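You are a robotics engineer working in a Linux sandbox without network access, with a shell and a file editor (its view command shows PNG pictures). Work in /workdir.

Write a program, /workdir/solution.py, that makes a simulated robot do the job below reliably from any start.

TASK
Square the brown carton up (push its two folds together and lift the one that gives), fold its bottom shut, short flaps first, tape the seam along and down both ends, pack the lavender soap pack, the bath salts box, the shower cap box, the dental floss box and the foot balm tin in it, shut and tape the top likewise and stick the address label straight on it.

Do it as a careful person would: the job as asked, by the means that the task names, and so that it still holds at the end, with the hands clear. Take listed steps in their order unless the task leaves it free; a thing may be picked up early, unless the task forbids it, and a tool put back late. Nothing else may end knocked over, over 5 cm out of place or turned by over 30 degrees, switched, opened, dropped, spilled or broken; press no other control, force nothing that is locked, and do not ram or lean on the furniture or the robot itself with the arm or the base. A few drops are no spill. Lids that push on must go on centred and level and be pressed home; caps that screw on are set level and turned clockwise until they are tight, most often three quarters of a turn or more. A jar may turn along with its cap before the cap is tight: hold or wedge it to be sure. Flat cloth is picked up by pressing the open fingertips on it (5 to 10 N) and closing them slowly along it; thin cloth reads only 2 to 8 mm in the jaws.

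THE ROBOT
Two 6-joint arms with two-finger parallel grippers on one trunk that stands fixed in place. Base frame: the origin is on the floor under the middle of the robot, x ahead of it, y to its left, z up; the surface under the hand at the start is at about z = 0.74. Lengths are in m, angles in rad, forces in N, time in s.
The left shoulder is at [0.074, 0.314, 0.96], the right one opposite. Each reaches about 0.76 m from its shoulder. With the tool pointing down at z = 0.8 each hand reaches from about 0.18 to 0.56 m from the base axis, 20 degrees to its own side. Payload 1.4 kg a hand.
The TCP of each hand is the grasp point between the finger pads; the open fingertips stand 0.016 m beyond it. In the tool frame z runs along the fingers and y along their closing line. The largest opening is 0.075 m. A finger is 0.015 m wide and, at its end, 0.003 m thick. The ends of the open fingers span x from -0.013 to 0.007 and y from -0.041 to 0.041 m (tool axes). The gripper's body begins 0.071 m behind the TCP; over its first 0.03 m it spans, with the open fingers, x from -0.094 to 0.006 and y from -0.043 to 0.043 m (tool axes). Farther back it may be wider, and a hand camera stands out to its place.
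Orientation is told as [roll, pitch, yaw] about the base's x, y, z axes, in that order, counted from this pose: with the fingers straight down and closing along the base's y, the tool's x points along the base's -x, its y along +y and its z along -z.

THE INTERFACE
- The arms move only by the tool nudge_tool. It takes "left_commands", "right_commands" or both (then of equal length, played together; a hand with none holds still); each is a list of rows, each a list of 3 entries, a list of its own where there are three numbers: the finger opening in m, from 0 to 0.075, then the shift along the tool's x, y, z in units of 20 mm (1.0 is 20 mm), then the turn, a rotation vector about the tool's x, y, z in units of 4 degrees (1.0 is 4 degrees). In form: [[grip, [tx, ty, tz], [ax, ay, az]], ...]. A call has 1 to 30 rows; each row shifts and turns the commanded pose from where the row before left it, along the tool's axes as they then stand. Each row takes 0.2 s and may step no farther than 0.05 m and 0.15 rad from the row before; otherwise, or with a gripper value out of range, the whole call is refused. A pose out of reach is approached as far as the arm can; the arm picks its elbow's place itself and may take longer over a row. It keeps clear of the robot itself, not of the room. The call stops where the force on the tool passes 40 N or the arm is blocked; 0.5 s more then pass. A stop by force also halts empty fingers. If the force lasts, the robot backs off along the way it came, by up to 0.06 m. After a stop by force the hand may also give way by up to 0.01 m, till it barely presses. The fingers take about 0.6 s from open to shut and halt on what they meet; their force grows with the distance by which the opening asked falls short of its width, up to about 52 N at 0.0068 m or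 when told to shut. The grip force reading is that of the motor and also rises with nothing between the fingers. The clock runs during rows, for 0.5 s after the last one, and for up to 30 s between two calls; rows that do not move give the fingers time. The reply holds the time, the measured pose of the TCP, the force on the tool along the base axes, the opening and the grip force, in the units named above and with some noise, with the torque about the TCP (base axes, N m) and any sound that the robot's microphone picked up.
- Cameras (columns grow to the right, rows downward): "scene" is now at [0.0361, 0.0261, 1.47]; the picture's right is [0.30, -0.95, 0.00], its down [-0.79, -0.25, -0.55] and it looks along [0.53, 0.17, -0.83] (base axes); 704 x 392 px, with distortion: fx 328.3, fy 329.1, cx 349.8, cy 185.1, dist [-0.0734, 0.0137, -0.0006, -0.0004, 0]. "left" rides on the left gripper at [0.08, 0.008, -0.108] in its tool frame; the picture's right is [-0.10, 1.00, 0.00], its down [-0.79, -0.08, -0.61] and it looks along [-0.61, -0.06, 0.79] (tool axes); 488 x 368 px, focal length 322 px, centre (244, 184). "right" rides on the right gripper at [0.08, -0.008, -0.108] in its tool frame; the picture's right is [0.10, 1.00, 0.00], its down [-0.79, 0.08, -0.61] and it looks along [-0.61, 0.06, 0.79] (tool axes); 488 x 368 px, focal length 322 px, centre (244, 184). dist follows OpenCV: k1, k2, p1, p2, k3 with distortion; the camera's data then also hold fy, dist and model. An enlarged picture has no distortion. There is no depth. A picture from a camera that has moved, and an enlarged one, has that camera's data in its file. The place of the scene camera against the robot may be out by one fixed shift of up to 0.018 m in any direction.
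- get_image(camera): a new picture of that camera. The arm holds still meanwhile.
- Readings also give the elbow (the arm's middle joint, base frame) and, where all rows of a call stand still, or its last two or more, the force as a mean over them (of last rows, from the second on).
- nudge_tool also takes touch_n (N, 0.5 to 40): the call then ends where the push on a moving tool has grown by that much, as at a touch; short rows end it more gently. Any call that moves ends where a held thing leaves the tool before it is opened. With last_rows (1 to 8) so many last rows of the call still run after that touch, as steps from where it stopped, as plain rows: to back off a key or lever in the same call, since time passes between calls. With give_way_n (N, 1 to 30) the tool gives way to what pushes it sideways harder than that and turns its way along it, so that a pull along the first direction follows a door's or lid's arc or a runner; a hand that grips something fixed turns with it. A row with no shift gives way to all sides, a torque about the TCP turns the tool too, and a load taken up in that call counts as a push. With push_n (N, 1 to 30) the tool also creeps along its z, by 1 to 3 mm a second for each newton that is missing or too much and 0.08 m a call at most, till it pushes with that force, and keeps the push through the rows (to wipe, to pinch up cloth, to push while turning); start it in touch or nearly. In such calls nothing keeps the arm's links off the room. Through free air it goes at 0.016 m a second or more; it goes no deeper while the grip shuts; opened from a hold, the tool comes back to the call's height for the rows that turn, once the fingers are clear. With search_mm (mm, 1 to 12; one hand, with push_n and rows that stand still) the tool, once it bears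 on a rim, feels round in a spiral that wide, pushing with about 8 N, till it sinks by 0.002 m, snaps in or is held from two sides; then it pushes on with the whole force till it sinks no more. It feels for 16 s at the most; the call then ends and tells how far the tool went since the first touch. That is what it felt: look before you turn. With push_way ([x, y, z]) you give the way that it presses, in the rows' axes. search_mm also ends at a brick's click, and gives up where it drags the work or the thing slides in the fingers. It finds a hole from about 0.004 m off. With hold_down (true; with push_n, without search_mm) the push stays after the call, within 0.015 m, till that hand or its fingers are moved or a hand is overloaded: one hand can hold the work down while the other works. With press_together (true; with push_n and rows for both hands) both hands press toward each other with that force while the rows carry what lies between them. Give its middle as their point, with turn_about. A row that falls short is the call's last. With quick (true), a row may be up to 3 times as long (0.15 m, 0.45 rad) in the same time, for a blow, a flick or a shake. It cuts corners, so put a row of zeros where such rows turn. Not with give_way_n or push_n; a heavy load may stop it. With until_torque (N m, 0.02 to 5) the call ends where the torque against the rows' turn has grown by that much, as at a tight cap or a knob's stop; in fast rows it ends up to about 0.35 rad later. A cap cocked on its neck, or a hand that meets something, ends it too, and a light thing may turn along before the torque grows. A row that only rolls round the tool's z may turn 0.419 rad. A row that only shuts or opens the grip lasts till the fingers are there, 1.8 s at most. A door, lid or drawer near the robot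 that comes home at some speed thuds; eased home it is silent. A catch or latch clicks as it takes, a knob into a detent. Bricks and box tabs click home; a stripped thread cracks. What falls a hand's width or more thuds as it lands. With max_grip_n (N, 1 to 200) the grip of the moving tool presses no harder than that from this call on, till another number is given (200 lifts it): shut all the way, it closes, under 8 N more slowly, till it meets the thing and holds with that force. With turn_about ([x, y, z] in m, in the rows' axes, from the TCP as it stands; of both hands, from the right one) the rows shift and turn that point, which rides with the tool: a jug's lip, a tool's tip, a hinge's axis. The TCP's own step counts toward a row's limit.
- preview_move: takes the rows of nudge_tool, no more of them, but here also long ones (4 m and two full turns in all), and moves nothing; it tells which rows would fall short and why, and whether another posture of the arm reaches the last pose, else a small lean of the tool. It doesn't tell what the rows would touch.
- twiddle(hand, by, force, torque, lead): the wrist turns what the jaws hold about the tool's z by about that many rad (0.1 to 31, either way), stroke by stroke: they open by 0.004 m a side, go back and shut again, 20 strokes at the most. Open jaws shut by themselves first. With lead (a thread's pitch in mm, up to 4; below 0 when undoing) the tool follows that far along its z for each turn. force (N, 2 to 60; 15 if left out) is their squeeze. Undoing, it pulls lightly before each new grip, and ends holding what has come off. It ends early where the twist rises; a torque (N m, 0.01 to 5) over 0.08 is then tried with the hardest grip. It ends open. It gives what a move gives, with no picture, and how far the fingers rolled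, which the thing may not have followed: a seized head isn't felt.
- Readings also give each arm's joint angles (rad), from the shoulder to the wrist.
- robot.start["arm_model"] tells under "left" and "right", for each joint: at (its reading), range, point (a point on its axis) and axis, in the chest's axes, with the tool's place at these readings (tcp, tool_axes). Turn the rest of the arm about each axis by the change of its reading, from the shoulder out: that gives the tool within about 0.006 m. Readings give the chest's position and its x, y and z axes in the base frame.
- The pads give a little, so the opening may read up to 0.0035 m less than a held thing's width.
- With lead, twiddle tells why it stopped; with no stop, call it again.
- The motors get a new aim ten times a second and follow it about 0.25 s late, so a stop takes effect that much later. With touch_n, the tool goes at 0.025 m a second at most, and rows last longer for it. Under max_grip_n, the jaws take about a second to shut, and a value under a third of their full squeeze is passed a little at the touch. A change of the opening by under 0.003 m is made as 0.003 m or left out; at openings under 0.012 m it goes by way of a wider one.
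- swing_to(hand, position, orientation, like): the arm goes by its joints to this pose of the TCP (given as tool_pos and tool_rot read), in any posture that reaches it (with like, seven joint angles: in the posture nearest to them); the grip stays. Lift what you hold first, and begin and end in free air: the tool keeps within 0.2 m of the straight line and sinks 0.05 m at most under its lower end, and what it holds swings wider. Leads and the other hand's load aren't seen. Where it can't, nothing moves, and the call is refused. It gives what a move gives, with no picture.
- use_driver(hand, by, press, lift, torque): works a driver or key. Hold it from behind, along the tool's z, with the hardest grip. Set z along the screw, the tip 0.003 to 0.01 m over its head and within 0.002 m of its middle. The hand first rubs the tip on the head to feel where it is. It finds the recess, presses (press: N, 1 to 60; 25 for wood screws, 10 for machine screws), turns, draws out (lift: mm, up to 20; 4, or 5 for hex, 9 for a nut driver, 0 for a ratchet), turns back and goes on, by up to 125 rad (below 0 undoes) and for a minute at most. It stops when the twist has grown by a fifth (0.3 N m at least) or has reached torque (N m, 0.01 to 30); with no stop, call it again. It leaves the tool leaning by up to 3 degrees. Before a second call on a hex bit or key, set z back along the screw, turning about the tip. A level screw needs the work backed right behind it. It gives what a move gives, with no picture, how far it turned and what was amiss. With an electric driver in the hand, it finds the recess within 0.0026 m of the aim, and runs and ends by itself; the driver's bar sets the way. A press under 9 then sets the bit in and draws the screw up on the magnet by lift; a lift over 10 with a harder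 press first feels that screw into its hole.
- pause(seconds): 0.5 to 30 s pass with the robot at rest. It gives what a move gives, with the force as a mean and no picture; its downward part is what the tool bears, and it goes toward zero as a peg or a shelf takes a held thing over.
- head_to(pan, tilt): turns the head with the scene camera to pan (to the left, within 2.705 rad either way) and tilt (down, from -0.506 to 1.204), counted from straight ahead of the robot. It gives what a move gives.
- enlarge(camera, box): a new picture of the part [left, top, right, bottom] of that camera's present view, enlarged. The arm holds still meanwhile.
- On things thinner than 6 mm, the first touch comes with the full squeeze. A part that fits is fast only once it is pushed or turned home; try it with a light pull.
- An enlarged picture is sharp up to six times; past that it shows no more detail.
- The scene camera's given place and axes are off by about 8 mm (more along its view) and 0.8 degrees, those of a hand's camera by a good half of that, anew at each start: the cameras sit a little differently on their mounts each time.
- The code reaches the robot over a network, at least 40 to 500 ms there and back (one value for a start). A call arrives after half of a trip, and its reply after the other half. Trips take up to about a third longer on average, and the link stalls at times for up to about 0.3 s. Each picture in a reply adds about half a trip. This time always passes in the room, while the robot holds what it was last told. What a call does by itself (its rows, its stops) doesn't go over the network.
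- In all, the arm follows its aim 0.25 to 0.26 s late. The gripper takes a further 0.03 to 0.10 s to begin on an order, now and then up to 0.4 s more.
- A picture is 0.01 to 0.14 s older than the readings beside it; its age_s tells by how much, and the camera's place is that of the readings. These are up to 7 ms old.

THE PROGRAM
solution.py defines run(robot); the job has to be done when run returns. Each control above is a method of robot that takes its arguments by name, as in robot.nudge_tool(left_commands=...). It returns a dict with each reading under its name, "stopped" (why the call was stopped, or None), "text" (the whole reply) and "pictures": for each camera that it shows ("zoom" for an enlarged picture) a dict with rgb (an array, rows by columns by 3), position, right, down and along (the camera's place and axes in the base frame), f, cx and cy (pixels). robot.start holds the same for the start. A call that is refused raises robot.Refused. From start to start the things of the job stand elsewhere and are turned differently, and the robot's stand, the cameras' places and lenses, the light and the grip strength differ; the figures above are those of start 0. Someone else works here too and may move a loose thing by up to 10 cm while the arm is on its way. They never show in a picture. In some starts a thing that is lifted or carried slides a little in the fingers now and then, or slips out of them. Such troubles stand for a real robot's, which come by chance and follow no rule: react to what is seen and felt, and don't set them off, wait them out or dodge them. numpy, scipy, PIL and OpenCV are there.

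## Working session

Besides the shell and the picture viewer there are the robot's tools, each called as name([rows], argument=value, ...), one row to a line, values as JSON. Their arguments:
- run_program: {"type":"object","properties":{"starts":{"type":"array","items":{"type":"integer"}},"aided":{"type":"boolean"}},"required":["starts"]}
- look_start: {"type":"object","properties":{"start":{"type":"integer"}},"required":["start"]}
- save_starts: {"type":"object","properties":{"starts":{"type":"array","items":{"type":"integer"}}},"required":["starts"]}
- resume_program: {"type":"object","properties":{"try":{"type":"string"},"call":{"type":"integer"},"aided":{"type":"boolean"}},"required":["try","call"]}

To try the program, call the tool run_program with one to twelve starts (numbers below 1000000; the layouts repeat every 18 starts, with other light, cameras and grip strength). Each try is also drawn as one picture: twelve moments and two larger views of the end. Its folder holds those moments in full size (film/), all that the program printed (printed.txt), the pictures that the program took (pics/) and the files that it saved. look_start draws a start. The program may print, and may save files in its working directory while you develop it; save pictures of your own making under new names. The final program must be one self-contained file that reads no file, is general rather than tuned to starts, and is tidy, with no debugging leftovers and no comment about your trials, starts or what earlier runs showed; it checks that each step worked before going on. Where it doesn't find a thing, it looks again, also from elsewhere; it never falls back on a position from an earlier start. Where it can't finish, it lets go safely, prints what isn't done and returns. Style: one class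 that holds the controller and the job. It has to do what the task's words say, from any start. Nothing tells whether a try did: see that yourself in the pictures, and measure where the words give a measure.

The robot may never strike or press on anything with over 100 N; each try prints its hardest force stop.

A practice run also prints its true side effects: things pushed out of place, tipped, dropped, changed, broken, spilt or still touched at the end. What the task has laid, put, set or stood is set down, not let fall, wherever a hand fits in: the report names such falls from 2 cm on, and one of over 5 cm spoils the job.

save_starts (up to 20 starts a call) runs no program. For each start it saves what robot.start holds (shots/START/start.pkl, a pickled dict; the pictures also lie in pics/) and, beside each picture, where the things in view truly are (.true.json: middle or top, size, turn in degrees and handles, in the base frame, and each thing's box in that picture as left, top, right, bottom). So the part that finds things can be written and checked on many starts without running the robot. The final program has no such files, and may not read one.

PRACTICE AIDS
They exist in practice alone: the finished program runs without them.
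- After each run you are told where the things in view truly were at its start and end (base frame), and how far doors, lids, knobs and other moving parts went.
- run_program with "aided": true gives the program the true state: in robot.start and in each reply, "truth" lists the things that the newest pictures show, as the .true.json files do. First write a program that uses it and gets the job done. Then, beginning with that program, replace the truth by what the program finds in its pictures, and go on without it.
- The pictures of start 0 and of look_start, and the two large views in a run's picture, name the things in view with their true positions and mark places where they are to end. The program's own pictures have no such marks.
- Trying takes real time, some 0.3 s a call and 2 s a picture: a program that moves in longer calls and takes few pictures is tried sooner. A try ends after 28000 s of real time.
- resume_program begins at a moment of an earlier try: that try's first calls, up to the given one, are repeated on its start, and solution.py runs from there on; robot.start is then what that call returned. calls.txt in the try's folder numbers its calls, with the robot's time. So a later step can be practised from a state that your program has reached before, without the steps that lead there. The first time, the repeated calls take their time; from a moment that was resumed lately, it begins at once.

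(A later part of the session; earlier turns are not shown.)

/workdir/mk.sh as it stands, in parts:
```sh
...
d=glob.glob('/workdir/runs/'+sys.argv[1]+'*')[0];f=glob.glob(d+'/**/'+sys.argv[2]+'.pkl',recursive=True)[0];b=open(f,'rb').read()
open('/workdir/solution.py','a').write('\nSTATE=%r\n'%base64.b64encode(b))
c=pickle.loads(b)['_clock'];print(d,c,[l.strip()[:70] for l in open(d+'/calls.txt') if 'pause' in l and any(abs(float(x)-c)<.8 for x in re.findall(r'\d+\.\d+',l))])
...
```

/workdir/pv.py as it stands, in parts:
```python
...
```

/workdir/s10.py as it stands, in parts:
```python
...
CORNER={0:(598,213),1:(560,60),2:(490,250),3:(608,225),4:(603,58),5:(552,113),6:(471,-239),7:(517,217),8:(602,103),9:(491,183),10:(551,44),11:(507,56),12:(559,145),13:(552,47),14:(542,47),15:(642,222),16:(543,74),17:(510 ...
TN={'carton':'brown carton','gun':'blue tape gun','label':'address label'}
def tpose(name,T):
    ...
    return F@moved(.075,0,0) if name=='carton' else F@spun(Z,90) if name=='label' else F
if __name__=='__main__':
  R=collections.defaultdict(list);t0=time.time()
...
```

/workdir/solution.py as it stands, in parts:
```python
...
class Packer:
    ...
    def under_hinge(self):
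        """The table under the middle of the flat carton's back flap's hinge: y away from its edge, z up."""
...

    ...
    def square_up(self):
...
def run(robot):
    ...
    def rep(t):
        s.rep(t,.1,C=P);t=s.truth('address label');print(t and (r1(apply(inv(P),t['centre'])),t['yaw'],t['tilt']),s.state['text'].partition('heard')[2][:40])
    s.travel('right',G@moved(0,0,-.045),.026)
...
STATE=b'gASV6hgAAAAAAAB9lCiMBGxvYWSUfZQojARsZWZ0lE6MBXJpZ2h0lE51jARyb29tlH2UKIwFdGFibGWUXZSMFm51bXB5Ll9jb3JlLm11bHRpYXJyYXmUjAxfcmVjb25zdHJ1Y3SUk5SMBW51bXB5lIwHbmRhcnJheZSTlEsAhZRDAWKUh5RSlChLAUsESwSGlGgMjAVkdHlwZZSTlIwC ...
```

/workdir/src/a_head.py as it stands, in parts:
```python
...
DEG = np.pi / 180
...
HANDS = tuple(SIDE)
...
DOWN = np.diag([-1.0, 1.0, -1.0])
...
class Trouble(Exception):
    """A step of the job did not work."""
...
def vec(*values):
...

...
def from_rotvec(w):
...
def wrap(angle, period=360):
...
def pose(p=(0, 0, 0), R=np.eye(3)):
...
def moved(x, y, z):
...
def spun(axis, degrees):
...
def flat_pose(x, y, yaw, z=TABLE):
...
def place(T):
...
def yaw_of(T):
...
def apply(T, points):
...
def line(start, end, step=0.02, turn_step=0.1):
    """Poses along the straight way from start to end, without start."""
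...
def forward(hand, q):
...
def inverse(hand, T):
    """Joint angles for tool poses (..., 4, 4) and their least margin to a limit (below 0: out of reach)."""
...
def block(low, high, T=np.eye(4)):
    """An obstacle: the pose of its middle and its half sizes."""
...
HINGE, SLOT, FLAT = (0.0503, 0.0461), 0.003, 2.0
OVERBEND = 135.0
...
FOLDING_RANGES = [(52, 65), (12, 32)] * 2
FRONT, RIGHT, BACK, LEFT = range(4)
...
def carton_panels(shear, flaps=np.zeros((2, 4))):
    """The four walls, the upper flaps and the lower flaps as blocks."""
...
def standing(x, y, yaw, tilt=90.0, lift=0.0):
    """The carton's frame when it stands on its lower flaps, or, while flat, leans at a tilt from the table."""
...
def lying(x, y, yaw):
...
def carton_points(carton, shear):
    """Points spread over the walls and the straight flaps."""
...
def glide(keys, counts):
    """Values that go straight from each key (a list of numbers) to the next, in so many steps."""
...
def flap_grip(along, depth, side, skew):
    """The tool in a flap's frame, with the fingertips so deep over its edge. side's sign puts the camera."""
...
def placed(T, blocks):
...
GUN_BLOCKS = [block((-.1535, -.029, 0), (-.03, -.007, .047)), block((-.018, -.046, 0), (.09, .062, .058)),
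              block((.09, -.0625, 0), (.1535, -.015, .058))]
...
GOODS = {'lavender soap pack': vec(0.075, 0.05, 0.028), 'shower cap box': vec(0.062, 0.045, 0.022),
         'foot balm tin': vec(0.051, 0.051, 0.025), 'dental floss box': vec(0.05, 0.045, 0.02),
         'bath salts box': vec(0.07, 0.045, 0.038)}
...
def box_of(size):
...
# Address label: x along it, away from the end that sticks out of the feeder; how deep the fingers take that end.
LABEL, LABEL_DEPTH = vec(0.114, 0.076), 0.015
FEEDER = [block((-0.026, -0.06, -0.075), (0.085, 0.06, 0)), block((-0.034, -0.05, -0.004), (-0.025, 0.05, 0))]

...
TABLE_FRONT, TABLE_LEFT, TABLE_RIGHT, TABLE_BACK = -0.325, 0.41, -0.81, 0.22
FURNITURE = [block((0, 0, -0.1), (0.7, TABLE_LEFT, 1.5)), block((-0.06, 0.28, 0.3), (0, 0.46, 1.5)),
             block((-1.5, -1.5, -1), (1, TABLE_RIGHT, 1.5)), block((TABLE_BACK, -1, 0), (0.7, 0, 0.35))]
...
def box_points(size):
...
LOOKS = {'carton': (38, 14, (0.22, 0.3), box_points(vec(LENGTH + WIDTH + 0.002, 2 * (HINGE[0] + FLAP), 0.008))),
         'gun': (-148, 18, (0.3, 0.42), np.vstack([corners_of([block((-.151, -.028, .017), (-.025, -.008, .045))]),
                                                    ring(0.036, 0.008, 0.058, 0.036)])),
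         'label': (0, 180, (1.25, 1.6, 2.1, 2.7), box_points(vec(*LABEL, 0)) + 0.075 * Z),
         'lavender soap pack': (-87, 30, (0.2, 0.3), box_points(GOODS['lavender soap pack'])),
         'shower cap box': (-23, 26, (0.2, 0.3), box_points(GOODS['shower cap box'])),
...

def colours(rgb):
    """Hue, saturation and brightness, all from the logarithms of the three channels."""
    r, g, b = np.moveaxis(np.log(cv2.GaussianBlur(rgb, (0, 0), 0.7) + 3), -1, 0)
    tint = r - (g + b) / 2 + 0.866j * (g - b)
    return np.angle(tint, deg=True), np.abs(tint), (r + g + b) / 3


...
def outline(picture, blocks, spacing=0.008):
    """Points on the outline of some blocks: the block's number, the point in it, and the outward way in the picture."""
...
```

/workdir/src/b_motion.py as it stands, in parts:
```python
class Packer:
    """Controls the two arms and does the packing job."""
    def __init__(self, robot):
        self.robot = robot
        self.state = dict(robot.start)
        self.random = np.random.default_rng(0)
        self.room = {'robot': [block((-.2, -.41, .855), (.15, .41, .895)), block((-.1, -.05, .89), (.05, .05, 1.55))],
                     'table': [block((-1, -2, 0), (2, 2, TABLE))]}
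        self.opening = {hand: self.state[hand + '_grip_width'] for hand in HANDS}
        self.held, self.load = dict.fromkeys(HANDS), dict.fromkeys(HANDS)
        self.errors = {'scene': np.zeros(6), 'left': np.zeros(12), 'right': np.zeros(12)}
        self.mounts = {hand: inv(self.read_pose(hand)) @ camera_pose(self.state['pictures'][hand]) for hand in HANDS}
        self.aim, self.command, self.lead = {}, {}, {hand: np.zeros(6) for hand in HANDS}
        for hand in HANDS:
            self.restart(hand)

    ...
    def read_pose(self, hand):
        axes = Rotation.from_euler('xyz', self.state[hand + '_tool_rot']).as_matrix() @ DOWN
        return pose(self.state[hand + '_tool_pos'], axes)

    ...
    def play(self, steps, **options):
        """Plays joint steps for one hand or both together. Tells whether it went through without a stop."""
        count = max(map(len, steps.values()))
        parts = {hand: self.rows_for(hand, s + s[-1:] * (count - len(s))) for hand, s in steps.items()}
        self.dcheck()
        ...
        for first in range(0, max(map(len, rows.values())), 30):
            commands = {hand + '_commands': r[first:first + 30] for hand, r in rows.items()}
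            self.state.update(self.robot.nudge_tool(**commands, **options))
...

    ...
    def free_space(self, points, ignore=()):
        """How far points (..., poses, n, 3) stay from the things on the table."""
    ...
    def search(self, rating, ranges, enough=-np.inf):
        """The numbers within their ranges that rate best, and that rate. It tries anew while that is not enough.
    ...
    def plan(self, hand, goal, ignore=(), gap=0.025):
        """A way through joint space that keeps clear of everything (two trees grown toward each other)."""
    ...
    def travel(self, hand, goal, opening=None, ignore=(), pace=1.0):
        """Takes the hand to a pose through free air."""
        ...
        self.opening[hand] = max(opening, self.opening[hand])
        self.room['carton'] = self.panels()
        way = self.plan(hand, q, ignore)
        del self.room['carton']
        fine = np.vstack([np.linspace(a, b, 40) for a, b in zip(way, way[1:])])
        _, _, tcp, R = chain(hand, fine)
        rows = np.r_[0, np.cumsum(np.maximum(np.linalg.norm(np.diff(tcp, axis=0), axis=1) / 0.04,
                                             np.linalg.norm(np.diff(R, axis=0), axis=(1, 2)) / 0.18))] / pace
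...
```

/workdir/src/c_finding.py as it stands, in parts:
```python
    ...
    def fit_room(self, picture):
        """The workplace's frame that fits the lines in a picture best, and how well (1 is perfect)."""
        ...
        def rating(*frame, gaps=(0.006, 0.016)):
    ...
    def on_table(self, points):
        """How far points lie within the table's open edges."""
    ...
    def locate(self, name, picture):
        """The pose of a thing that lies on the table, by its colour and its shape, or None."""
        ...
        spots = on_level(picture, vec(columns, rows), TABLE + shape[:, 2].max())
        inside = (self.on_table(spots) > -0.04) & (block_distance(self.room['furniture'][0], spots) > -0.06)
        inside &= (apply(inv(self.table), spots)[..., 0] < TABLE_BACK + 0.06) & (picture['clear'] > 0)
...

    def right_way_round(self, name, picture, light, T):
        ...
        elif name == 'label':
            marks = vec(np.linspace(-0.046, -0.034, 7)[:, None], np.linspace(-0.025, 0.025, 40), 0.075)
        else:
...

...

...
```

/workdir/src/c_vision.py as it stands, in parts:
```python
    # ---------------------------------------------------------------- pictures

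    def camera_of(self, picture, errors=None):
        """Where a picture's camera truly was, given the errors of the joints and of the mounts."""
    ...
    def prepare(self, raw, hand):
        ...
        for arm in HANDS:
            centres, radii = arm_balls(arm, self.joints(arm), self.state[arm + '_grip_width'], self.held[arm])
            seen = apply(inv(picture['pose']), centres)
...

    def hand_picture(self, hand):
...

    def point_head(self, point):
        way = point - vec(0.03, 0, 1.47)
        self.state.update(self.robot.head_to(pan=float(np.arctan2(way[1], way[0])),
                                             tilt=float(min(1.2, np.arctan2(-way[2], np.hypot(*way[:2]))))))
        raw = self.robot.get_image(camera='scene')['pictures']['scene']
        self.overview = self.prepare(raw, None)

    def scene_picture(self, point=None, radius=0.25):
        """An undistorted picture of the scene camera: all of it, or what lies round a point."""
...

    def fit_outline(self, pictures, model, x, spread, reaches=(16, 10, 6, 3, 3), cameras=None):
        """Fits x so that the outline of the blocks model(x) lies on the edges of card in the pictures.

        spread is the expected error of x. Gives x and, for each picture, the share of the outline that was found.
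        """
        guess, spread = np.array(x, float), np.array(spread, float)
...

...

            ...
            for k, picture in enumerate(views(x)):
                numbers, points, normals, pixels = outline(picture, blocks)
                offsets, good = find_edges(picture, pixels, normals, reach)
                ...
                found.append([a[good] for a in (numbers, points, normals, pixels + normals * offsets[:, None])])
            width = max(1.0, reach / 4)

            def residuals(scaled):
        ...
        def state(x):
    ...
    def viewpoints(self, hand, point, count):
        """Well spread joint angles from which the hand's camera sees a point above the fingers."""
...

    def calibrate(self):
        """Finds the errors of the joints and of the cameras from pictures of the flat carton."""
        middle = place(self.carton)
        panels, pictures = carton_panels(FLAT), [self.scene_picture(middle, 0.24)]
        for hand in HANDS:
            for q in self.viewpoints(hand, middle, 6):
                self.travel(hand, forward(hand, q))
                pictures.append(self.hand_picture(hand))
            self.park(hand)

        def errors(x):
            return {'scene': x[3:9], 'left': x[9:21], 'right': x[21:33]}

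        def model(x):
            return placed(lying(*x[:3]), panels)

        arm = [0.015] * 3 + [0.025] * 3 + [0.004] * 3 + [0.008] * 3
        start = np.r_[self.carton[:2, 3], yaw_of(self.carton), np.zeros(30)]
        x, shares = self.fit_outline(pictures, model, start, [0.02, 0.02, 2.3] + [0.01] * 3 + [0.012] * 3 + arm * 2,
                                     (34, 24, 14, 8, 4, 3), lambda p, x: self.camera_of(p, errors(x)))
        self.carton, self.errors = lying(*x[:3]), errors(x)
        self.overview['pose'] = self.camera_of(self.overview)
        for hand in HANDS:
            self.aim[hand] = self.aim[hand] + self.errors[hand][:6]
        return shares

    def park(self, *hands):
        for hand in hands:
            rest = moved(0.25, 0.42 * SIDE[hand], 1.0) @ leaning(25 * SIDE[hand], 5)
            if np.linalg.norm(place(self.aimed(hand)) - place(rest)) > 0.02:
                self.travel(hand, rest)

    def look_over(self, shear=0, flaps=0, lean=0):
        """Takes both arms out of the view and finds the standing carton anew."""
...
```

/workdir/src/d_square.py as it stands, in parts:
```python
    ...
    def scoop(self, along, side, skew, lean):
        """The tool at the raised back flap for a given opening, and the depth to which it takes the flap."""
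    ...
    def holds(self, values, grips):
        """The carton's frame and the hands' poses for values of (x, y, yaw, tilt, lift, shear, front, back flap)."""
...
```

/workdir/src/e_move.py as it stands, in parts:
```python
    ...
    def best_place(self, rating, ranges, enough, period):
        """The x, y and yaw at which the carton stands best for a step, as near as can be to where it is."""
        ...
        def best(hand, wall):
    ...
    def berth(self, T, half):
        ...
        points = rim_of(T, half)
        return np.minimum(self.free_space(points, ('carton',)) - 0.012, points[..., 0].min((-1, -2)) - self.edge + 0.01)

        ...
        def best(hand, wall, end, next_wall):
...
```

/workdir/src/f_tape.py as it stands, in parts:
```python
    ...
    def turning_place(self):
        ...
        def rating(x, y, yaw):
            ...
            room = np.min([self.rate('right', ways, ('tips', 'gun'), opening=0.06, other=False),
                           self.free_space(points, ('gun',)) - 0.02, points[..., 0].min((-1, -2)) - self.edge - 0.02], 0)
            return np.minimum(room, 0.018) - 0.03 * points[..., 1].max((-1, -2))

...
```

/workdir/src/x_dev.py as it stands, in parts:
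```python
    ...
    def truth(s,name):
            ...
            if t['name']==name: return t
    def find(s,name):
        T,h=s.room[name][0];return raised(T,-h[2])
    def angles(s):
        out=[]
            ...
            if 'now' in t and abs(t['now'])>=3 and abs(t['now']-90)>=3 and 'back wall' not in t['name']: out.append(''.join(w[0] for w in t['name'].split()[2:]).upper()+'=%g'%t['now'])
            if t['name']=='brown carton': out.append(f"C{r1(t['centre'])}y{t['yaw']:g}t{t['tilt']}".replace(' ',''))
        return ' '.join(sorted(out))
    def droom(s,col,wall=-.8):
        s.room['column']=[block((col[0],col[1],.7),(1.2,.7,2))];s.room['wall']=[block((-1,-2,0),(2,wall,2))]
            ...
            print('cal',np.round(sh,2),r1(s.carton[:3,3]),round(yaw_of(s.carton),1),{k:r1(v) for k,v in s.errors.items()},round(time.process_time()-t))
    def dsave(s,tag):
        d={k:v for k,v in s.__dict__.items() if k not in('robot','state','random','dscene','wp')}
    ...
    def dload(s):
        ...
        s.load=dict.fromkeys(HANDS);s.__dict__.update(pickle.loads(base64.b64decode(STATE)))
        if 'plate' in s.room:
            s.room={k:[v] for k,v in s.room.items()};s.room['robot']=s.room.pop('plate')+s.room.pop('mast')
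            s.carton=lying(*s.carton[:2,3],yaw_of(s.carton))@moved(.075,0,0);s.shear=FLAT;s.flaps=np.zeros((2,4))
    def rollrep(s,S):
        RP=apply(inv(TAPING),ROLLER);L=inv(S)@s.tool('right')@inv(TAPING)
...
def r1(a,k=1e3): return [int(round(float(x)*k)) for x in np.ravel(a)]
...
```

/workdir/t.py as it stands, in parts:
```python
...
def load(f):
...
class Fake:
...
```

```bash
cd /workdir && cp -r src src_old/v083 && python3 - <<'E'
import re
def sub(p,a,b,n=1):
    t=open(p).read();assert a in t,(p,a);open(p,'w').write(t.replace(a,b) if n==0 else t.replace(a,b,n))
A,B,C,F='src/a_head.py','src/b_motion.py','src/c_vision.py','src/c_finding.py'
sub(A,'''LABEL, LABEL_DEPTH = vec(0.114, 0.076), 0.015
FEEDER = [block((-0.026, -0.06, -0.075), (0.085, 0.06, 0)), block((-0.034, -0.05, -0.004), (-0.025, 0.05, 0))]''',
'''LABEL, LABEL_DEPTH, FEEDER_TOP = vec(0.114, 0.076), 0.014, 0.075
FEEDER = [block((-0.034, -0.06, 0), (0.085, 0.06, FEEDER_TOP)), block((-0.057, -0.038, 0.07), (0, 0.038, FEEDER_TOP))]''')
sub(A,"box_points(vec(*LABEL, 0)) + 0.075 * Z","box_points(vec(*LABEL, 0)) + FEEDER_TOP * Z")
sub(A,'''

def colours(rgb):''','''SHAPES = {'gun': GUN_BLOCKS, 'label': FEEDER, **{name: [box_of(size)] for name, size in GOODS.items()}}


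def colours(rgb):''')
sub(B,'''        self.opening = {hand''','''        self.table, self.things, self.packed, self.weight = None, {}, {}, 1.0
        self.carton, self.shear, self.flaps = None, FLAT, np.zeros((2, 4))
        self.opening = {hand''')
sub(B,"self.room['carton'] = self.panels()","self.room['carton'] = [] if self.carton is None else self.panels()")
sub(B,'''        way = self.plan(hand, q, ignore)
        del self.room['carton']
''','''        try:
            way = self.plan(hand, q, ignore)
        finally:
            del self.room['carton']
''')
sub(C,'''    def point_head(self, point):
        way = point - vec(0.03, 0, 1.47)
        self.state.update(self.robot.head_to(pan=float(np.arctan2(way[1], way[0])),
                                             tilt=float(min(1.2, np.arctan2(-way[2], np.hypot(*way[:2]))))))
''','''    def turn_head(self, pan):
        self.state.update(self.robot.head_to(pan=float(pan), tilt=1.0))
''')
sub(C,"reaches=(16, 10, 6, 3, 3), cameras=None):","reaches, cameras=None, firsts=None):")
sub(C,'''        spread is the expected error of x. Gives x and, for each picture, the share of the outline that was found.
''','''        spread is the expected error of x; firsts may tell for each picture where the blocks seem to be in it.
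        Gives x and, for each picture, the share of the outline that was found.
''')
sub(C,"numbers, points, normals, pixels = outline(picture, blocks)","numbers, points, normals, pixels = outline(picture, firsts[k] if firsts else blocks)")
sub(C,"            width = max(1.0, reach / 4)\n","            width, firsts = 12 if firsts else max(1.0, reach / 4), None\n")
t=open(C).read();i=t.index("    def calibrate(self):");j=t.index("    def park(self")
t=t[:i]+'''    def calibrate(self):
        """Finds the errors of the joints and of the cameras from pictures of the flat carton. Tells whether they agree."""
        middle, panels = place(self.carton), carton_panels(FLAT)
        pictures = [self.scene_picture(middle, 0.24)]
        for hand in HANDS:
            for q in self.viewpoints(hand, middle, 6):
                self.travel(hand, forward(hand, q))
                pictures.append(self.hand_picture(hand))
            self.park(hand)
        pictures.append(self.scene_picture(middle, 0.24))

        def errors(x):
            return {'scene': x[3:9], 'left': x[9:21], 'right': x[21:33]}

        def model(x):
            return placed(lying(*x[:3]), panels)

        start = np.r_[middle[:2], yaw_of(self.carton), np.concatenate(list(self.errors.values())) * 0]
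        firsts = [self.locate('carton', {**picture, 'pose': self.camera_of(picture, errors(start))}) for picture in pictures]
        pictures = [picture for picture, T in zip(pictures, firsts) if T is not None]
        firsts = [model([*T[:2, 3], start[2] + wrap(yaw_of(T) - start[2], 180)]) for T in firsts if T is not None]
        arm = [0.015] * 3 + [0.025] * 3 + [0.004] * 3 + [0.008] * 3
        x, shares = self.fit_outline(pictures, model, start, [0.03, 0.03, 3] + [0.01] * 3 + [0.012] * 3 + arm * 2,
                                     (16, 14, 8, 4, 3), lambda p, x: self.camera_of(p, errors(x)), firsts)
        print('!cal', r1(shares, 100), r1(x[:2]), round(x[2], 1), r1(x[3:]))
        for hand in HANDS:
            self.aim[hand] = self.aim[hand] + errors(x)[hand][:6] - self.errors[hand][:6]
        self.carton, self.errors = lying(*x[:3]), errors(x)
        self.overview['pose'] = self.camera_of(self.overview)
        agreeing = [picture['hand'] for picture, share in zip(pictures, shares) if share > 0.6]
        return agreeing.count(None) == 2 and min(map(agreeing.count, HANDS)) >= 3

'''+t[j:];open(C,'w').write(t)
sub(F,"np.linspace(-0.025, 0.025, 40), 0.075)","np.linspace(-0.025, 0.025, 40), FEEDER_TOP)")
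open(F,'a').write('''
    def put(self, name, T):
        self.things[name] = T
        if name == 'carton':
            self.carton = lying(*T[:2, 3], yaw_of(T))
        else:
            self.room[name] = placed(T, SHAPES[name])

    def views(self, name):
        """Pictures in which to look for a thing: where it was, then all over the table, then from the hands."""
        spots = apply(self.table, vec(-0.08, vec(-0.2, 0.2, -0.6), 0))
        if name in self.things:
            yield self.scene_picture(place(self.things[name]), 0.24 if name in ('carton', 'gun') else 0.15)
            spots = np.vstack([place(self.things[name]), spots])
        self.park(*HANDS)
        for spot in spots:
            yield self.scene_picture(spot, 0.28)
        for spot in spots:
            hand = 'left' if spot[1] > 0 else 'right'
            for q in self.viewpoints(hand, spot, 2):
                self.travel(hand, forward(hand, q))
                yield self.hand_picture(hand)
            self.park(hand)

    def find(self, name):
        """The pose of a thing on the table, from new pictures."""
        for picture in self.views(name):
            T = self.locate(name, picture)
            if T is not None:
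                self.put(name, T)
                self.dfound(name, picture)
                return T
        raise Trouble(f'the {name} is nowhere to be seen')

    def still_there(self, name, hand):
        """Takes a close look from the hand that is about to take a thing, and tells whether it lies as expected."""
        before, picture = self.things[name], self.hand_picture(hand)
        T = self.locate(name, picture)
        if T is None:
            picture = self.scene_picture(place(before), 0.2)
            T = self.locate(name, picture)
        if T is None:
            self.park(hand)
            self.find(name)
            return False
        period = 1 if name == 'foot balm tin' else 180 if name in GOODS else 360
        turn = wrap(yaw_of(T) - yaw_of(before), period)
        self.put(name, flat_pose(*T[:2, 3], yaw_of(before) + turn))
        self.dfound(name, picture)
        return np.linalg.norm(place(T) - place(before)) < 0.015 and abs(turn) < 8

    def find_room(self):
        table, rate = self.fit_room(self.scene_picture())
        print('!room', r1(table[:2, 3]), r1([yaw_of(table), rate * 100], 1))
        if rate > 0.45:
            self.table, self.room['furniture'] = table, placed(table, FURNITURE)
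        return rate > 0.45

    def look_round(self):
        """Finds the workplace, calibrates arms and cameras, and finds all the things of the job."""
        self.park(*HANDS)
        for pan in (self.state['head pan, tilt'][0], 0, -0.8, 0.8):
            self.turn_head(pan)
            if self.find_room():
                break
        else:
            raise Trouble('the table is nowhere to be seen')
        x, y, _ = apply(self.table, (-0.08, -0.19, 0))
        self.turn_head(np.arctan2(y, x))
        self.room['unknown'] = [block((TABLE_FRONT, -1, 0), (1, TABLE_LEFT, 0.08), self.table)]
        for _ in range(3):
            self.find('carton')
            if self.calibrate():
                break
        else:
            raise Trouble('the cameras do not agree on where the carton is')
        self.find_room()
        pictures = [self.scene_picture(apply(self.table, (x, y, 0)), 0.27) for x, y in ((-0.15, 0.17), (0, -0.5))]
        for name in SHAPES:
            T = self.locate(name, pictures[name not in GOODS])
            if T is not None:
                self.put(name, T)
            self.find(name) if T is None else self.dfound(name, pictures[name not in GOODS])
        del self.room['unknown']
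        self.gun_home = self.things['gun']
''')
M='src/e_move.py'
sub(M,"points[..., 0].min((-1, -2)) - self.edge + 0.01)","self.on_table(points).min((-1, -2)) + 0.01)")
T='src/f_tape.py'
sub(T,"points[..., 0].min((-1, -2)) - self.edge - 0.02]","self.on_table(points).min((-1, -2)) - 0.02]")
E
cat src/f_tape.py | head -20 >/dev/null; cat > dry.py <<'E'
"dry run of solution.py on a perfect, contact-free robot: dry.py [-q] start..."
import glob,json,sys,pickle,numpy as np,runpy,os,io,contextlib,traceback
os.environ['OMP_NUM_THREADS']='1'
os.makedirs('/tmp/dry',exist_ok=True);os.chdir('/tmp/dry');g=runpy.run_path(os.environ.get('SOL','/workdir/solution.py'));globals().update({k:v for k,v in g.items() if not k.startswith('__')})
CORNER={0:(598,213),1:(560,60),2:(490,250),3:(608,225),4:(603,58),5:(552,113),6:(471,-239),7:(517,217),8:(602,103),9:(491,183),10:(551,44),11:(507,56),12:(559,145),13:(552,47),14:(542,47),15:(642,222),16:(543,74),17:(510,88)}
def truths(i):
    out={}
    for j in [i]+list(range(i%18,200,18)):
        for f in sorted(glob.glob(f'/workdir/shots/{j}/pics/*.true.json'),reverse=True):
            t=json.load(open(f));t=t if isinstance(t,list) else [v for v in t.values() if isinstance(v,list)][0]
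            for x in t:
                if 'centre' in x: out.setdefault(x['name'],x)
    return out
class Dry:
    class Refused(Exception): pass
    def __init__(s,i):
        s.i=i;s.start=pickle.load(open('/workdir/shots/%s/start.pkl'%(i if i<36 else i%18),'rb'));s.pics=s.start['pictures']
        s.T={h:pose(s.start[h+'_tool_pos'],Rotation.from_euler('xyz',s.start[h+'_tool_rot']).as_matrix()@DOWN) for h in HANDS}
        if 'STATE' in g:
            import base64;d=pickle.loads(base64.b64decode(STATE));s.T=dict(d['command'])
            for h in HANDS:s.start[h+'_grip_width']=d['opening'][h]
        s.n=0;s.start.update(s.rep())
    def rep(s):
        r={'stopped':None,'text':''}
        for h in HANDS: r[h+'_tool_pos']=list(s.T[h][:3,3]);r[h+'_tool_rot']=list(Rotation.from_matrix(s.T[h][:3,:3]@DOWN).as_euler('xyz'))
        return r
    def nudge_tool(s,**k):
        s.n+=1;r={}
        for h in HANDS:
            for gq,t,a in k.get(h+'_commands',[]): s.T[h]=s.T[h]@pose(np.array(t)*.02,from_rotvec(np.array(a)*4*DEG));r[h+'_grip_width']=max(gq,.003)
        return {**s.rep(),**r}
    def pause(s,**k): return s.rep()
    head_to=preview_move=pause
def look_round(s):
    i=s.robot.i;s.park(*HANDS);f=f'/workdir/lay/{i%18}.pkl'
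    if os.path.exists(f):
        d=pickle.load(open(f,'rb'));s.table=d['table']
        for n,T in d['things'].items(): s.put(n,T)
    else:
        s.table=flat_pose(*vec(*CORNER[i%18])/1e3,-45*(i%18==6));T=truths(i)
        for n in LOOKS:
            t=T.get({'carton':'brown carton','gun':'blue tape gun','label':'address label'}.get(n,n))
            if t is None: F=s.table@{'label':moved(.12,-.37,0),'gun':moved(-.08,-.6,0),'carton':moved(-.1,-.25,0)@spun(Z,-90)}.get(n,moved(-.1,.3,0))
            else: F=flat_pose(*t['centre'][:2],t['yaw']);F=F@moved(.075,0,0) if n=='carton' else F@spun(Z,90) if n=='label' else F
            s.put(n,F)
    s.room['furniture']=placed(s.table,FURNITURE);s.gun_home=s.things['gun']
P=Packer;P.look_round=look_round;P.survey=lambda *a,**k:1.0;P.round_corner=lambda s,seam,c,w,i:c+.012*w+.006*i
P.rollrep=P.rep=P.dsave=P.hand_picture=P.scene_picture=P.dfound=P.dlog=lambda *a,**k:0
P.find=lambda s,n:s.things[n];P.still_there=P.holding=P.taped=P.labelled=P.lies_in_carton=P.carton_stays=lambda *a,**k:True
P.look_over=lambda s,*a,**k:s.park(*HANDS)
P.where_held=lambda s,name,grasp:grasp
args=[a for a in sys.argv[1:] if a[0]!='-'];quiet='-q' in sys.argv
for i in map(int,args):
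    d=Dry(i);out=io.StringIO();t0=time.process_time();err=''
    try:
        with contextlib.redirect_stdout(out): g['run'](d)
    except Exception: err='\n'.join([f'{f.name}:{f.lineno} {f.line[:110]}' for f in traceback.extract_tb(sys.exc_info()[2])[-3:]]+[repr(sys.exc_info()[1])[:200]])
    L=out.getvalue().split('\n');open(f'/tmp/dry/{i}.txt','w').write('\n'.join(L)+err)
    print(i,'calls',d.n,'cpu',round(time.process_time()-t0),'drags',sum('!drag' in l for l in L),'gaps',sum('cmdgap' in l for l in L),*[l[:150] for l in L if l.startswith(('Not','?'))],err,flush=True)
    if not quiet: print(*[l[l.index('!'):][:150] for l in L if '!' in l and 'cmdgap' not in l][-24:],*[l[l.index('!'):] for l in L if 'cmdgap' in l][:4],sep='\n')
E
python3 - <<'E'
p='/workdir/src/x_dev.py';t=open(p).read()
i=t.index("    def find(s,name):");j=t.index("    def angles(s):");t=t[:i]+'''    def dfound(s,name,p):
        t=s.truth({'carton':'brown carton','gun':'blue tape gun','label':'address label'}.get(name,name));F=s.things[name];e=''
        if t:
            G=flat_pose(*t['centre'][:2],t['yaw']);G=G@moved(.075,0,0) if name=='carton' else G@spun(Z,90) if name=='label' else G
            e=r1(place(F)[:2]-place(G)[:2])+[round(wrap(yaw_of(F)-yaw_of(G),180 if name in GOODS else 360))]
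        print('found',name.split()[0],(p['hand'] or 's')[0],r1(F[:2,3])+[round(yaw_of(F))],e,round(s.misfit*1e3))
'''+t[j:]
i=t.index("    def droom(s");j=t.index("    def dsave(s");t=t[:i]+t[j:]
i=t.index("        if 'plate' in s.room:");j=t.index("    def rollrep");t=t[:i]+t[j:]
open(p,'w').write(t)
E
cat > e.py <<'E'
def run(robot):
    s=Packer(robot);s.look_round();print('!',r1(place(s.under_hinge())[:2]),round(yaw_of(s.carton)))
    s.carton,flat=standing(*s.carton[:2,3],-90),s.carton
    s.bench,r=s.best_place(s.folding_rate,FOLDING_RANGES,.008,180);s.carton=flat
    s.square_up()
E
./mk.sh e.py; mkdir -p lay; (python3 dry.py $(seq 0 2 17) > /tmp/a.txt & python3 dry.py $(seq 1 2 17) > /tmp/b.txt; wait); cat /tmp/a.txt /tmp/b.txt | grep -v '!grip' | cut -c1-120 | tr -s ' ' | tr -d ','
```

```text
0 calls 9 cpu 6 drags 0 gaps 0 run:1867 s.square_up()
square_up:1278 self.travel('right' tool(0.05 0.009 0.045) 0.05)
travel:796 raise Trouble(f'the {hand} hand cannot reach that far')
Trouble('the right hand cannot reach that far')
! [448 -112] -90
!there [ 0.476 -0.025 -90.199 63.071 22.1 56.392 22.026] [12]
!pinch [7] [1 30 41 99]
!plan [-85 50 425 -2] [0 1] [-30 60 -20 -84 55 44 -23 0 0] [-28]
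2 calls 19 cpu 8 drags 0 gaps 12 square_up:1298 self.carry(glide(keys[2:4] [16]) grips np.linspace(2.5 4.5 16))
carry:1261 steps = {hand: [self.steps(hand [T] push=np.r_[-SIDE[hand] * force + 0.5 * Z 0 0 FLAP - 0.01])[0]
steps:657 raise Trouble(f'the {hand} hand cannot reach that far')
Trouble('the right hand cannot reach that far')
! [235 -61] -95
!there [ 0.293 0.009 -90.424 61.637 23.383 56.143 20.209] [12]
!pinch [-10] [1 0 60 -41]
!plan [-85 49 321 -63] [1 0] [-11 29 23 -86 41 54 -32 -28 6] [-40]
!cmdgap [204 158 -10] travel 810
!cmdgap [211 158 -7] raise_flap 1180
!cmdgap [224 158 -17] raise_flap 1181
!cmdgap [226 158 -9] raise_flap 1182
4 calls 15 cpu 7 drags 0 gaps 0 run:1867 s.square_up()
square_up:1288 self.travel('left' poses['left'][-1] @ moved(0 0 -0.065) 0.045)
travel:796 raise Trouble(f'the {hand} hand cannot reach that far')
Trouble('the left hand cannot reach that far')
! [453 -267] -90
!there [ 0.449 -0.107 -97.871 58.796 20.434 52.451 21.676] [11]
!pinch [-10] [1 15 36 96]
!plan [-33 45 397 -81] [0 1] [-23 46 -25 -96 45 56 -4 -3 3] [-21]
6 calls 15 cpu 8 drags 0 gaps 12 run:1867 s.square_up()
square_up:1288 self.travel('left' poses['left'][-1] @ moved(0 0 -0.065) 0.045)
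travel:796 raise Trouble(f'the {hand} hand cannot reach that far')
Trouble('the left hand cannot reach that far')
! [135 -362] -135
!there [ 0.347 -0.106 -112.806 57.915 27.207 61.946 26.503] [0]
!pinch [55] [-1 0 60 -373]
!plan [-85 49 301 -232] [0 1] [-30 35 -24 -111 71 43 -8 -2 6] [-30]
!cmdgap [437 49 -41] travel 810
!cmdgap [485 10 -43] raise_flap 1180
!cmdgap [488 10 -42] raise_flap 1181
!cmdgap [488 10 -42] raise_flap 1182
8 calls 9 cpu 7 drags 0 gaps 0 run:1867 s.square_up()
square_up:1278 self.travel('right' tool(0.05 0.009 0.045) 0.05)
travel:796 raise Trouble(f'the {hand} hand cannot reach that far')
Trouble('the right hand cannot reach that far')
! [606 -147] 7
!there [ 0.454 -0.085 -96.198 59.625 19.742 54.951 21.845] [12]
!pinch [-10] [0 27 60 119]
!plan [-85 55 381 -84] [1 0] [-30 60 -25 -107 56 44 -35 -110 0] [-61]
10 calls 9 cpu 7 drags 0 gaps 0 run:1867 s.square_up()
square_up:1278 self.travel('right' tool(0.05 0.009 0.045) 0.05)
travel:796 raise Trouble(f'the {hand} hand cannot reach that far')
Trouble('the right hand cannot reach that far')
! [311 -269] -95
!there [ 0.368 -0.139 -104.721 64.577 22.73 52.549 22.417] [11]
!pinch [2] [0 15 57 117]
!plan [-79 54 345 -183] [1 0] [20 31 23 -114 52 51 -5 -38 9] [-1]
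12 calls 9 cpu 7 drags 0 gaps 0 run:1867 s.square_up()
square_up:1278 self.travel('right' tool(0.05 0.009 0.045) 0.05)
travel:796 raise Trouble(f'the {hand} hand cannot reach that far')
Trouble('the right hand cannot reach that far')
! [387 -101] -113
!there [ 0.44 -0.048 -90.643 63.271 21.036 52.473 21.419] [12]
!pinch [55] [1 17 60 120]
!plan [-45 70 332 -103] [0 0] [-30 46 25 -98 64 40 -3 -9 7] [-28]
14 calls 24 cpu 7 drags 0 gaps 2 
! [397 -263] -83
!there [ 0.372 -0.121 -100.464 61.132 19.21 52.486 21.909] [11]
!pinch [55] [-1 16 44 104]
!plan [-23 51 338 -153] [1 0] [27 38 25 -109 45 51 -20 -11 7] [3]
!cmdgap [2 211 72] carry 1264
!cmdgap [40 10 81] square_up 1306
16 calls 22 cpu 7 drags 0 gaps 2 run:1867 s.square_up()
square_up:1306 self.play({hand: self.steps(hand self.aimed(hand) @ moved(0 0 np.linspace(-0.01 -0.05 5))) for hand 
steps:657 raise Trouble(f'the {hand} hand cannot reach that far')
Trouble('the right hand cannot reach that far')
! [393 -251] -90
!there [ 0.407 -0.095 -95.268 59.01 22.46 52.156 22.449] [11]
!pinch [-10] [1 15 45 105]
!plan [-53 47 335 -119] [1 0] [30 46 25 -102 58 46 -36 0 5] [0]
!cmdgap [516 10 12] travel 810
!cmdgap [-7 106 95] carry 1264
1 calls 23 cpu 7 drags 0 gaps 2 run:1867 s.square_up()
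square_up:1306 self.play({hand: self.steps(hand self.aimed(hand) @ moved(0 0 np.linspace(-0.01 -0.05 5))) for hand 
steps:657 raise Trouble(f'the {hand} hand cannot reach that far')
Trouble('the right hand cannot reach that far')
! [480 -285] -85
!there [ 0.391 -0.128 -100.934 63.064 22.297 52. 22.897] [11]
!pinch [55] [0 17 33 93]
!plan [-30 51 352 -130] [1 0] [30 60 25 -99 40 48 -36 -3 8] [3]
!cmdgap [114 569 2] travel 810
!cmdgap [-1 45 77] carry 1264
3 calls 22 cpu 7 drags 0 gaps 2 run:1867 s.square_up()
square_up:1306 self.play({hand: self.steps(hand self.aimed(hand) @ moved(0 0 np.linspace(-0.01 -0.05 5))) for hand 
steps:657 raise Trouble(f'the {hand} hand cannot reach that far')
Trouble('the right hand cannot reach that far')
! [364 -134] -77
!there [ 0.395 -0.05 -89.898 54.683 20.845 57.213 22.052] [12]
!pinch [-10] [0 29 47 106]
!plan [-84 45 330 -9] [1 0] [30 44 25 -121 54 42 9 -20 4] [0]
!cmdgap [507 10 29] travel 810
!cmdgap [-12 274 100] carry 1264
5 calls 9 cpu 7 drags 0 gaps 0 run:1867 s.square_up()
square_up:1278 self.travel('right' tool(0.05 0.009 0.045) 0.05)
travel:796 raise Trouble(f'the {hand} hand cannot reach that far')
Trouble('the right hand cannot reach that far')
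! [295 -225] -93
!there [ 0.356 -0.115 -100.126 55.282 18.645 52. 22.9 ] [12]
!pinch [0] [1 17 60 120]
!plan [-59 45 376 -70] [1 0] [7 29 25 -96 44 48 -38 -26 5] [-8]
7 calls 15 cpu 7 drags 0 gaps 2 run:1867 s.square_up()
square_up:1288 self.travel('left' poses['left'][-1] @ moved(0 0 -0.065) 0.045)
travel:796 raise Trouble(f'the {hand} hand cannot reach that far')
Trouble('the left hand cannot reach that far')
! [370 -109] -92
!there [ 0.412 -0.035 -88.195 52. 22.417 54.59 22.093] [12]
!pinch [-10] [0 30 54 112]
!plan [-20 90 300 -148] [1 1] [-20 49 25 -141 71 44 -57 -59 0] [-9]
!cmdgap [243 138 -1] travel 810
!cmdgap [456 10 107] square_up 1285
9 calls 23 cpu 7 drags 0 gaps 4 
! [329 -155] -94
!there [ 0.372 -0.071 -91.612 54.22 22.364 53.079 22.824] [12]
!pinch [-6] [0 30 60 118]
!plan [-37 48 342 -73] [1 0] [28 29 25 -94 60 37 -32 -14 6] [2]
!cmdgap [455 10 14] square_up 1280
!cmdgap [452 10 14] square_up 1281
!cmdgap [1 289 89] carry 1264
!cmdgap [44 10 93] square_up 1306
11 calls 22 cpu 7 drags 0 gaps 1 run:1867 s.square_up()
square_up:1306 self.play({hand: self.steps(hand self.aimed(hand) @ moved(0 0 np.linspace(-0.01 -0.05 5))) for hand 
steps:657 raise Trouble(f'the {hand} hand cannot reach that far')
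Trouble('the right hand cannot reach that far')
! [363 -212] -74
!there [ 0.372 -0.085 -93.162 64.116 23.606 52.377 21.917] [12]
!pinch [55] [-1 15 48 108]
!plan [-80 52 302 -142] [0 0] [-28 40 24 -118 63 39 12 0 10] [4]
!cmdgap [3 51 70] carry 1264
13 calls 22 cpu 7 drags 0 gaps 2 run:1867 s.square_up()
square_up:1306 self.play({hand: self.steps(hand self.aimed(hand) @ moved(0 0 np.linspace(-0.01 -0.05 5))) for hand 
steps:657 raise Trouble(f'the {hand} hand cannot reach that far')
Trouble('the right hand cannot reach that far')
! [345 -245] -103
!there [ 0.381 -0.134 -102.736 60.036 22.099 52.106 22.077] [11]
!pinch [-10] [0 30 58 116]
!plan [-85 49 380 -124] [1 0] [30 30 20 -142 60 48 12 -17 10] [1]
!cmdgap [515 10 7] square_up 1280
!cmdgap [516 10 8] square_up 1281
15 calls 9 cpu 7 drags 0 gaps 0 run:1867 s.square_up()
square_up:1278 self.travel('right' tool(0.05 0.009 0.045) 0.05)
travel:796 raise Trouble(f'the {hand} hand cannot reach that far')
Trouble('the right hand cannot reach that far')
! [419 -80] -107
!there [ 0.491 -0.023 -90.783 53.18 21.904 53.214 22.131] [12]
!pinch [55] [1 30 58 117]
!plan [-85 66 373 57] [0 1] [-30 38 -24 -92 77 42 1 -13 0] [-37]
17 calls 20 cpu 7 drags 0 gaps 12 square_up:1303 self.carry(glide(keys[3:] + [down] (14 3)) grips np.r_[np.linspace(
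carry:1261 steps = {hand: [self.steps(hand [T] push=np.r_[-SIDE[hand] * force + 0.5 * Z 0 0 FLAP - 0.01])[0]
steps:657 raise Trouble(f'the {hand} hand cannot reach that far')
Trouble('the right hand cannot reach that far')
! [257 -247] -97
!there [ 0.324 -0.088 -95.458 64.753 23.467 52. 20.092] [11]
!pinch [-10] [0 4 60 119]
!plan [-20 84 333 -81] [1 1] [-28 29 22 -147 52 54 -34 -38 0] [-24]
!cmdgap [426 138 -8] raise_flap 1181
!cmdgap [428 138 -2] raise_flap 1182
!cmdgap [316 138 -25] travel 810
!cmdgap [341 138 -14] square_up 1279
```

```bash
cd /workdir && cat > sq.py <<'E'
import os;os.environ['OMP_NUM_THREADS']='1'
from s10 import *
def cma(rating,ranges,rng,gens=120,lam=48,x0=None,sigma=.25):
    low,high=np.array(ranges,float).T;n=len(low)
    if x0 is None:
        t=rng.random((384,n));x0=t[np.concatenate([rating(*(low+p*(high-low)).T[...,None]) for p in (t[:192],t[192:])]).argmax()]
    m=x0.copy();mu=lam//2;w=np.log(mu+.5)-np.log(np.arange(1,mu+1));w/=w.sum();me=1/(w@w)
    cs=(me+2)/(n+me+5);cm=min(.5,3*(me-2+1/me)/((n+2)**2+me));C=np.eye(n);ps=np.zeros(n);best=(None,-9)
    for g in range(gens):
        e,B=np.linalg.eigh(C);A=B*np.sqrt(e)@B.T;z=rng.normal(size=(lam,n));x=m+sigma*z@A;xc=np.clip(x,0,1)
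        r=rating(*(low+xc*(high-low)).T[...,None])
        if r.max()>best[1]: best=(low+xc[r.argmax()]*(high-low),r.max())
        o=np.argsort(-(r-r.std()*3*((x-xc)**2).sum(1)/sigma**2/n))[:mu];y=z[o]@A;m=m+sigma*w@y
        ps=(1-cs)*ps+np.sqrt(cs*(2-cs)*me)*(w@z[o]);C=(1-cm)*C+cm*(y.T*w)@y;sigma*=np.exp(cs/(1+cs)*(np.linalg.norm(ps)/np.sqrt(n)-1))
    return best
def problem(s,free=False):
    def layout(along,side,skew,lean,la,ls,lk,x,y,yaw,tilt,gap,turn,more,splay,x2,y2,back):
        tool,depth=s.scoop(along,side,skew,lean)
        grips={'right':flap_grip(along,depth,-side,skew),'left':flap_grip(la,.026,ls,lk)}
        l=yaw+turn+more
        return tool,grips,[[*place(s.carton)[:2],yaw_of(s.carton),0,0,FLAT,0,lean-90],[x,y,yaw,tilt,0,FLAT,0,-gap],[(2*x+x2)/3,(2*y+y2)/3,yaw+turn,90,.015,50,-splay,-splay],[x2,y2,l,90,.015,OVERBEND,-splay,-splay],[x2,y2,l+back,90,.01,90,-splay,-splay]]
    def parts(*choice):
        tool,grips,keys=layout(*choice);values=glide(keys,(3,2,2,1));carton,poses=s.holds(values,grips)
        flaps=placed(carton,carton_panels(values[5],[[values[6],0,values[7],0],[0]*4])[4:8]);shared=[(T[:,2:],h) for T,h in flaps]
        R,L=poses['right'],poses['left'];right=inverse('right',R[:,2:])[0];away=moved(0,0,-.05)
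        return np.array([s.rate('right',tool(.05,.009,vec(0,.045)),opening=.05,other=False),
            s.rate('right',R,(),opening=0,other=False,more=flaps[:2]+flaps[3:]),
            s.rate('left',L[:,2:],(),opening=0,other=right,more=shared[1:]),
            s.rate('left',L[:,2:3]@away,(),opening=.045,more=[(T[:,:1],h) for T,h in shared[1:]],other=right[:,:1]),
            np.minimum(inverse('left',L[:,-1]@away)[1],inverse('right',R[:,-1]@away)[1])/10,
            s.free_space(carton_points(carton,values[5]))-.01, s.on_table(carton_points(carton[:,-1:],90.)).min((-1,-2))-.005])
    y=s.carton[1,3]
    return parts,[(-.085,-.02),(-1,1),(-30,30),(max(20,57+s.flaps[0,BACK]),60),(.045,.09),(-1,1),(-25,25),(.3,.5),(y-.12,y+.12),(-150,-40),(40,80),(35,60),(-70,20),(-110,0),(0,20),(.32,.52),(-.2,.1),(-30,60)]
def setup(i):
    s=Packer(Fake(i));s.table=flat_pose(*vec(*CORNER[i])/1e3,-45*(i==6));s.room['furniture']=placed(s.table,FURNITURE);T={}
    for j in(i,i+18):
        for c in('scene','left','right'): T={**truth(j,c),**T}
    for n in LOOKS:
        F=tpose(n,T)
        s.put(n,F if F is not None else s.table@{'label':moved(.12,-.37,0),'gun':moved(-.08,-.6,0),'carton':moved(-.1,-.25,0)@spun(Z,-90)}.get(n,moved(-.1,.3,0)))
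    s.opening={'left':0,'right':0};return s
if __name__=='__main__':
    rng=np.random.default_rng(0)
    for i in map(int,sys.argv[1:]):
        s=setup(i);h=place(s.under_hinge());roll=np.clip(57-(h[0]-.35)*170,30,60);s.flaps[0,BACK]=-.55*(roll-9)
        parts,ranges=problem(s);rating=lambda *c:parts(*c).min(0)
        t=time.time();a=s.search(rating,ranges)[1];t1=time.time();R=[cma(rating,ranges,rng,70,32) for _ in range(5)];c,r=max(R,key=lambda v:v[1])
        print(i,*r1(h[:2]),round(yaw_of(s.carton)),'cem',*r1([a]),f'{t1-t:.0f}s cma',*r1([x[1] for x in R]),f'{time.time()-t1:.0f}s |',*r1(c,1)[1:4],*r1(c[[0,4]]),'|',*r1(c,1)[5:7],'|',*r1(c[7:9]),*r1(c[9:15],1),'|',*r1(c[15:17]),round(c[17]),'|',*r1(parts(*c[:,None,None])),flush=True)
E
(python3 sq.py 0 1 2 3 4 5 7 8 9 > /tmp/a.txt & python3 sq.py 10 11 12 13 14 15 16 17 > /tmp/b.txt; wait); cat /tmp/a.txt /tmp/b.txt
```

```text
0 448 -112 -90 cem 24 2s cma 24 24 24 24 24 7s | 0 16 44 -26 75 | 1 25 | 432 13 -147 73 44 -17 -38 14 | 458 -75 12 | 26 38 24 32 35 33 59
1 480 -285 -85 cem 24 2s cma 24 24 24 24 24 7s | 1 18 45 -20 75 | 1 25 | 392 -89 -145 66 47 -9 -54 16 | 435 -156 28 | 24 37 24 36 30 29 84
2 235 -61 -95 cem -39 2s cma -39 -43 -39 -43 -40 7s | 0 -10 29 -20 75 | 0 21 | 368 2 -136 44 51 -15 -77 9 | 379 -54 -8 | -39 -18 21 31 14 -8 84
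3 364 -134 -77 cem 24 2s cma 23 23 23 21 24 6s | 0 4 32 -23 75 | 0 25 | 402 12 -148 58 54 -23 -41 18 | 455 28 8 | 28 29 24 36 28 55 36
4 453 -267 -90 cem 24 2s cma 24 24 24 24 24 6s | 1 28 40 -32 75 | 1 25 | 391 -141 -147 49 42 -25 -28 13 | 514 -122 6 | 25 40 24 36 35 38 105
5 295 -225 -93 cem -2 2s cma -2 -2 -2 -2 -3 7s | 1 -5 29 -20 83 | 1 11 | 395 -133 -135 60 43 -37 -30 10 | 370 -102 -3 | -2 4 13 21 6 37 6
7 370 -109 -92 cem 24 2s cma 24 24 24 24 22 7s | 1 12 33 -57 75 | 1 25 | 370 -2 -148 76 53 -17 -39 13 | 393 18 14 | 29 39 24 36 32 51 74
8 606 -147 7 cem -44 2s cma -34 -45 -48 -44 -47 7s | -1 30 49 -60 85 | 1 12 | 300 -28 -150 80 60 -70 -66 0 | 353 100 25 | -33 -34 -20 19 -4 -20 -22
9 329 -155 -94 cem 24 2s cma 24 24 24 24 24 7s | 1 -1 29 -31 75 | 1 25 | 360 -3 -150 65 59 -27 -50 19 | 354 -84 1 | 24 32 24 36 31 27 53
10 311 -269 -95 cem 11 2s cma 2 2 2 2 -8 6s | 0 23 29 -69 66 | 0 15 | 320 -119 -136 67 43 -54 -13 10 | 401 -150 23 | 2 26 12 17 14 13 60
11 363 -212 -74 cem 18 2s cma 18 18 18 18 15 7s | 1 23 32 -20 72 | 1 20 | 374 -191 -142 54 42 -36 -5 15 | 437 -99 11 | 18 34 19 27 41 24 131
12 387 -101 -113 cem 24 2s cma 24 24 24 24 24 6s | 0 23 36 -50 75 | 1 25 | 368 -42 -146 52 43 -6 -32 17 | 415 -47 -17 | 33 34 24 36 52 36 47
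13 345 -245 -103 cem 24 2s cma 24 24 23 13 24 6s | 1 1 30 -21 75 | 1 25 | 399 -151 -147 49 56 -49 -12 19 | 403 -146 -15 | 24 25 24 36 30 27 39
14 397 -263 -83 cem 19 2s cma 19 18 19 19 19 6s | 1 22 35 -21 76 | 1 23 | 369 -123 -143 57 56 -59 -8 18 | 394 -169 30 | 19 43 23 33 42 38 62
15 419 -80 -107 cem 24 2s cma 24 24 24 24 24 7s | 0 23 41 -44 75 | 1 25 | 441 70 -149 55 50 -36 -34 20 | 494 2 19 | 28 39 24 36 46 37 44
16 393 -251 -90 cem 18 2s cma 18 18 18 18 18 7s | 1 29 35 -50 77 | 0 19 | 377 -66 -138 47 54 -12 -18 15 | 431 -102 -9 | 18 39 21 36 41 24 95
17 257 -247 -97 cem -24 2s cma -24 -27 -27 -27 -25 7s | 0 -28 29 -20 61 | 1 23 | 317 -123 -144 51 54 -52 -30 9 | 371 -88 8 | -24 -13 12 21 -12 -18 49
```

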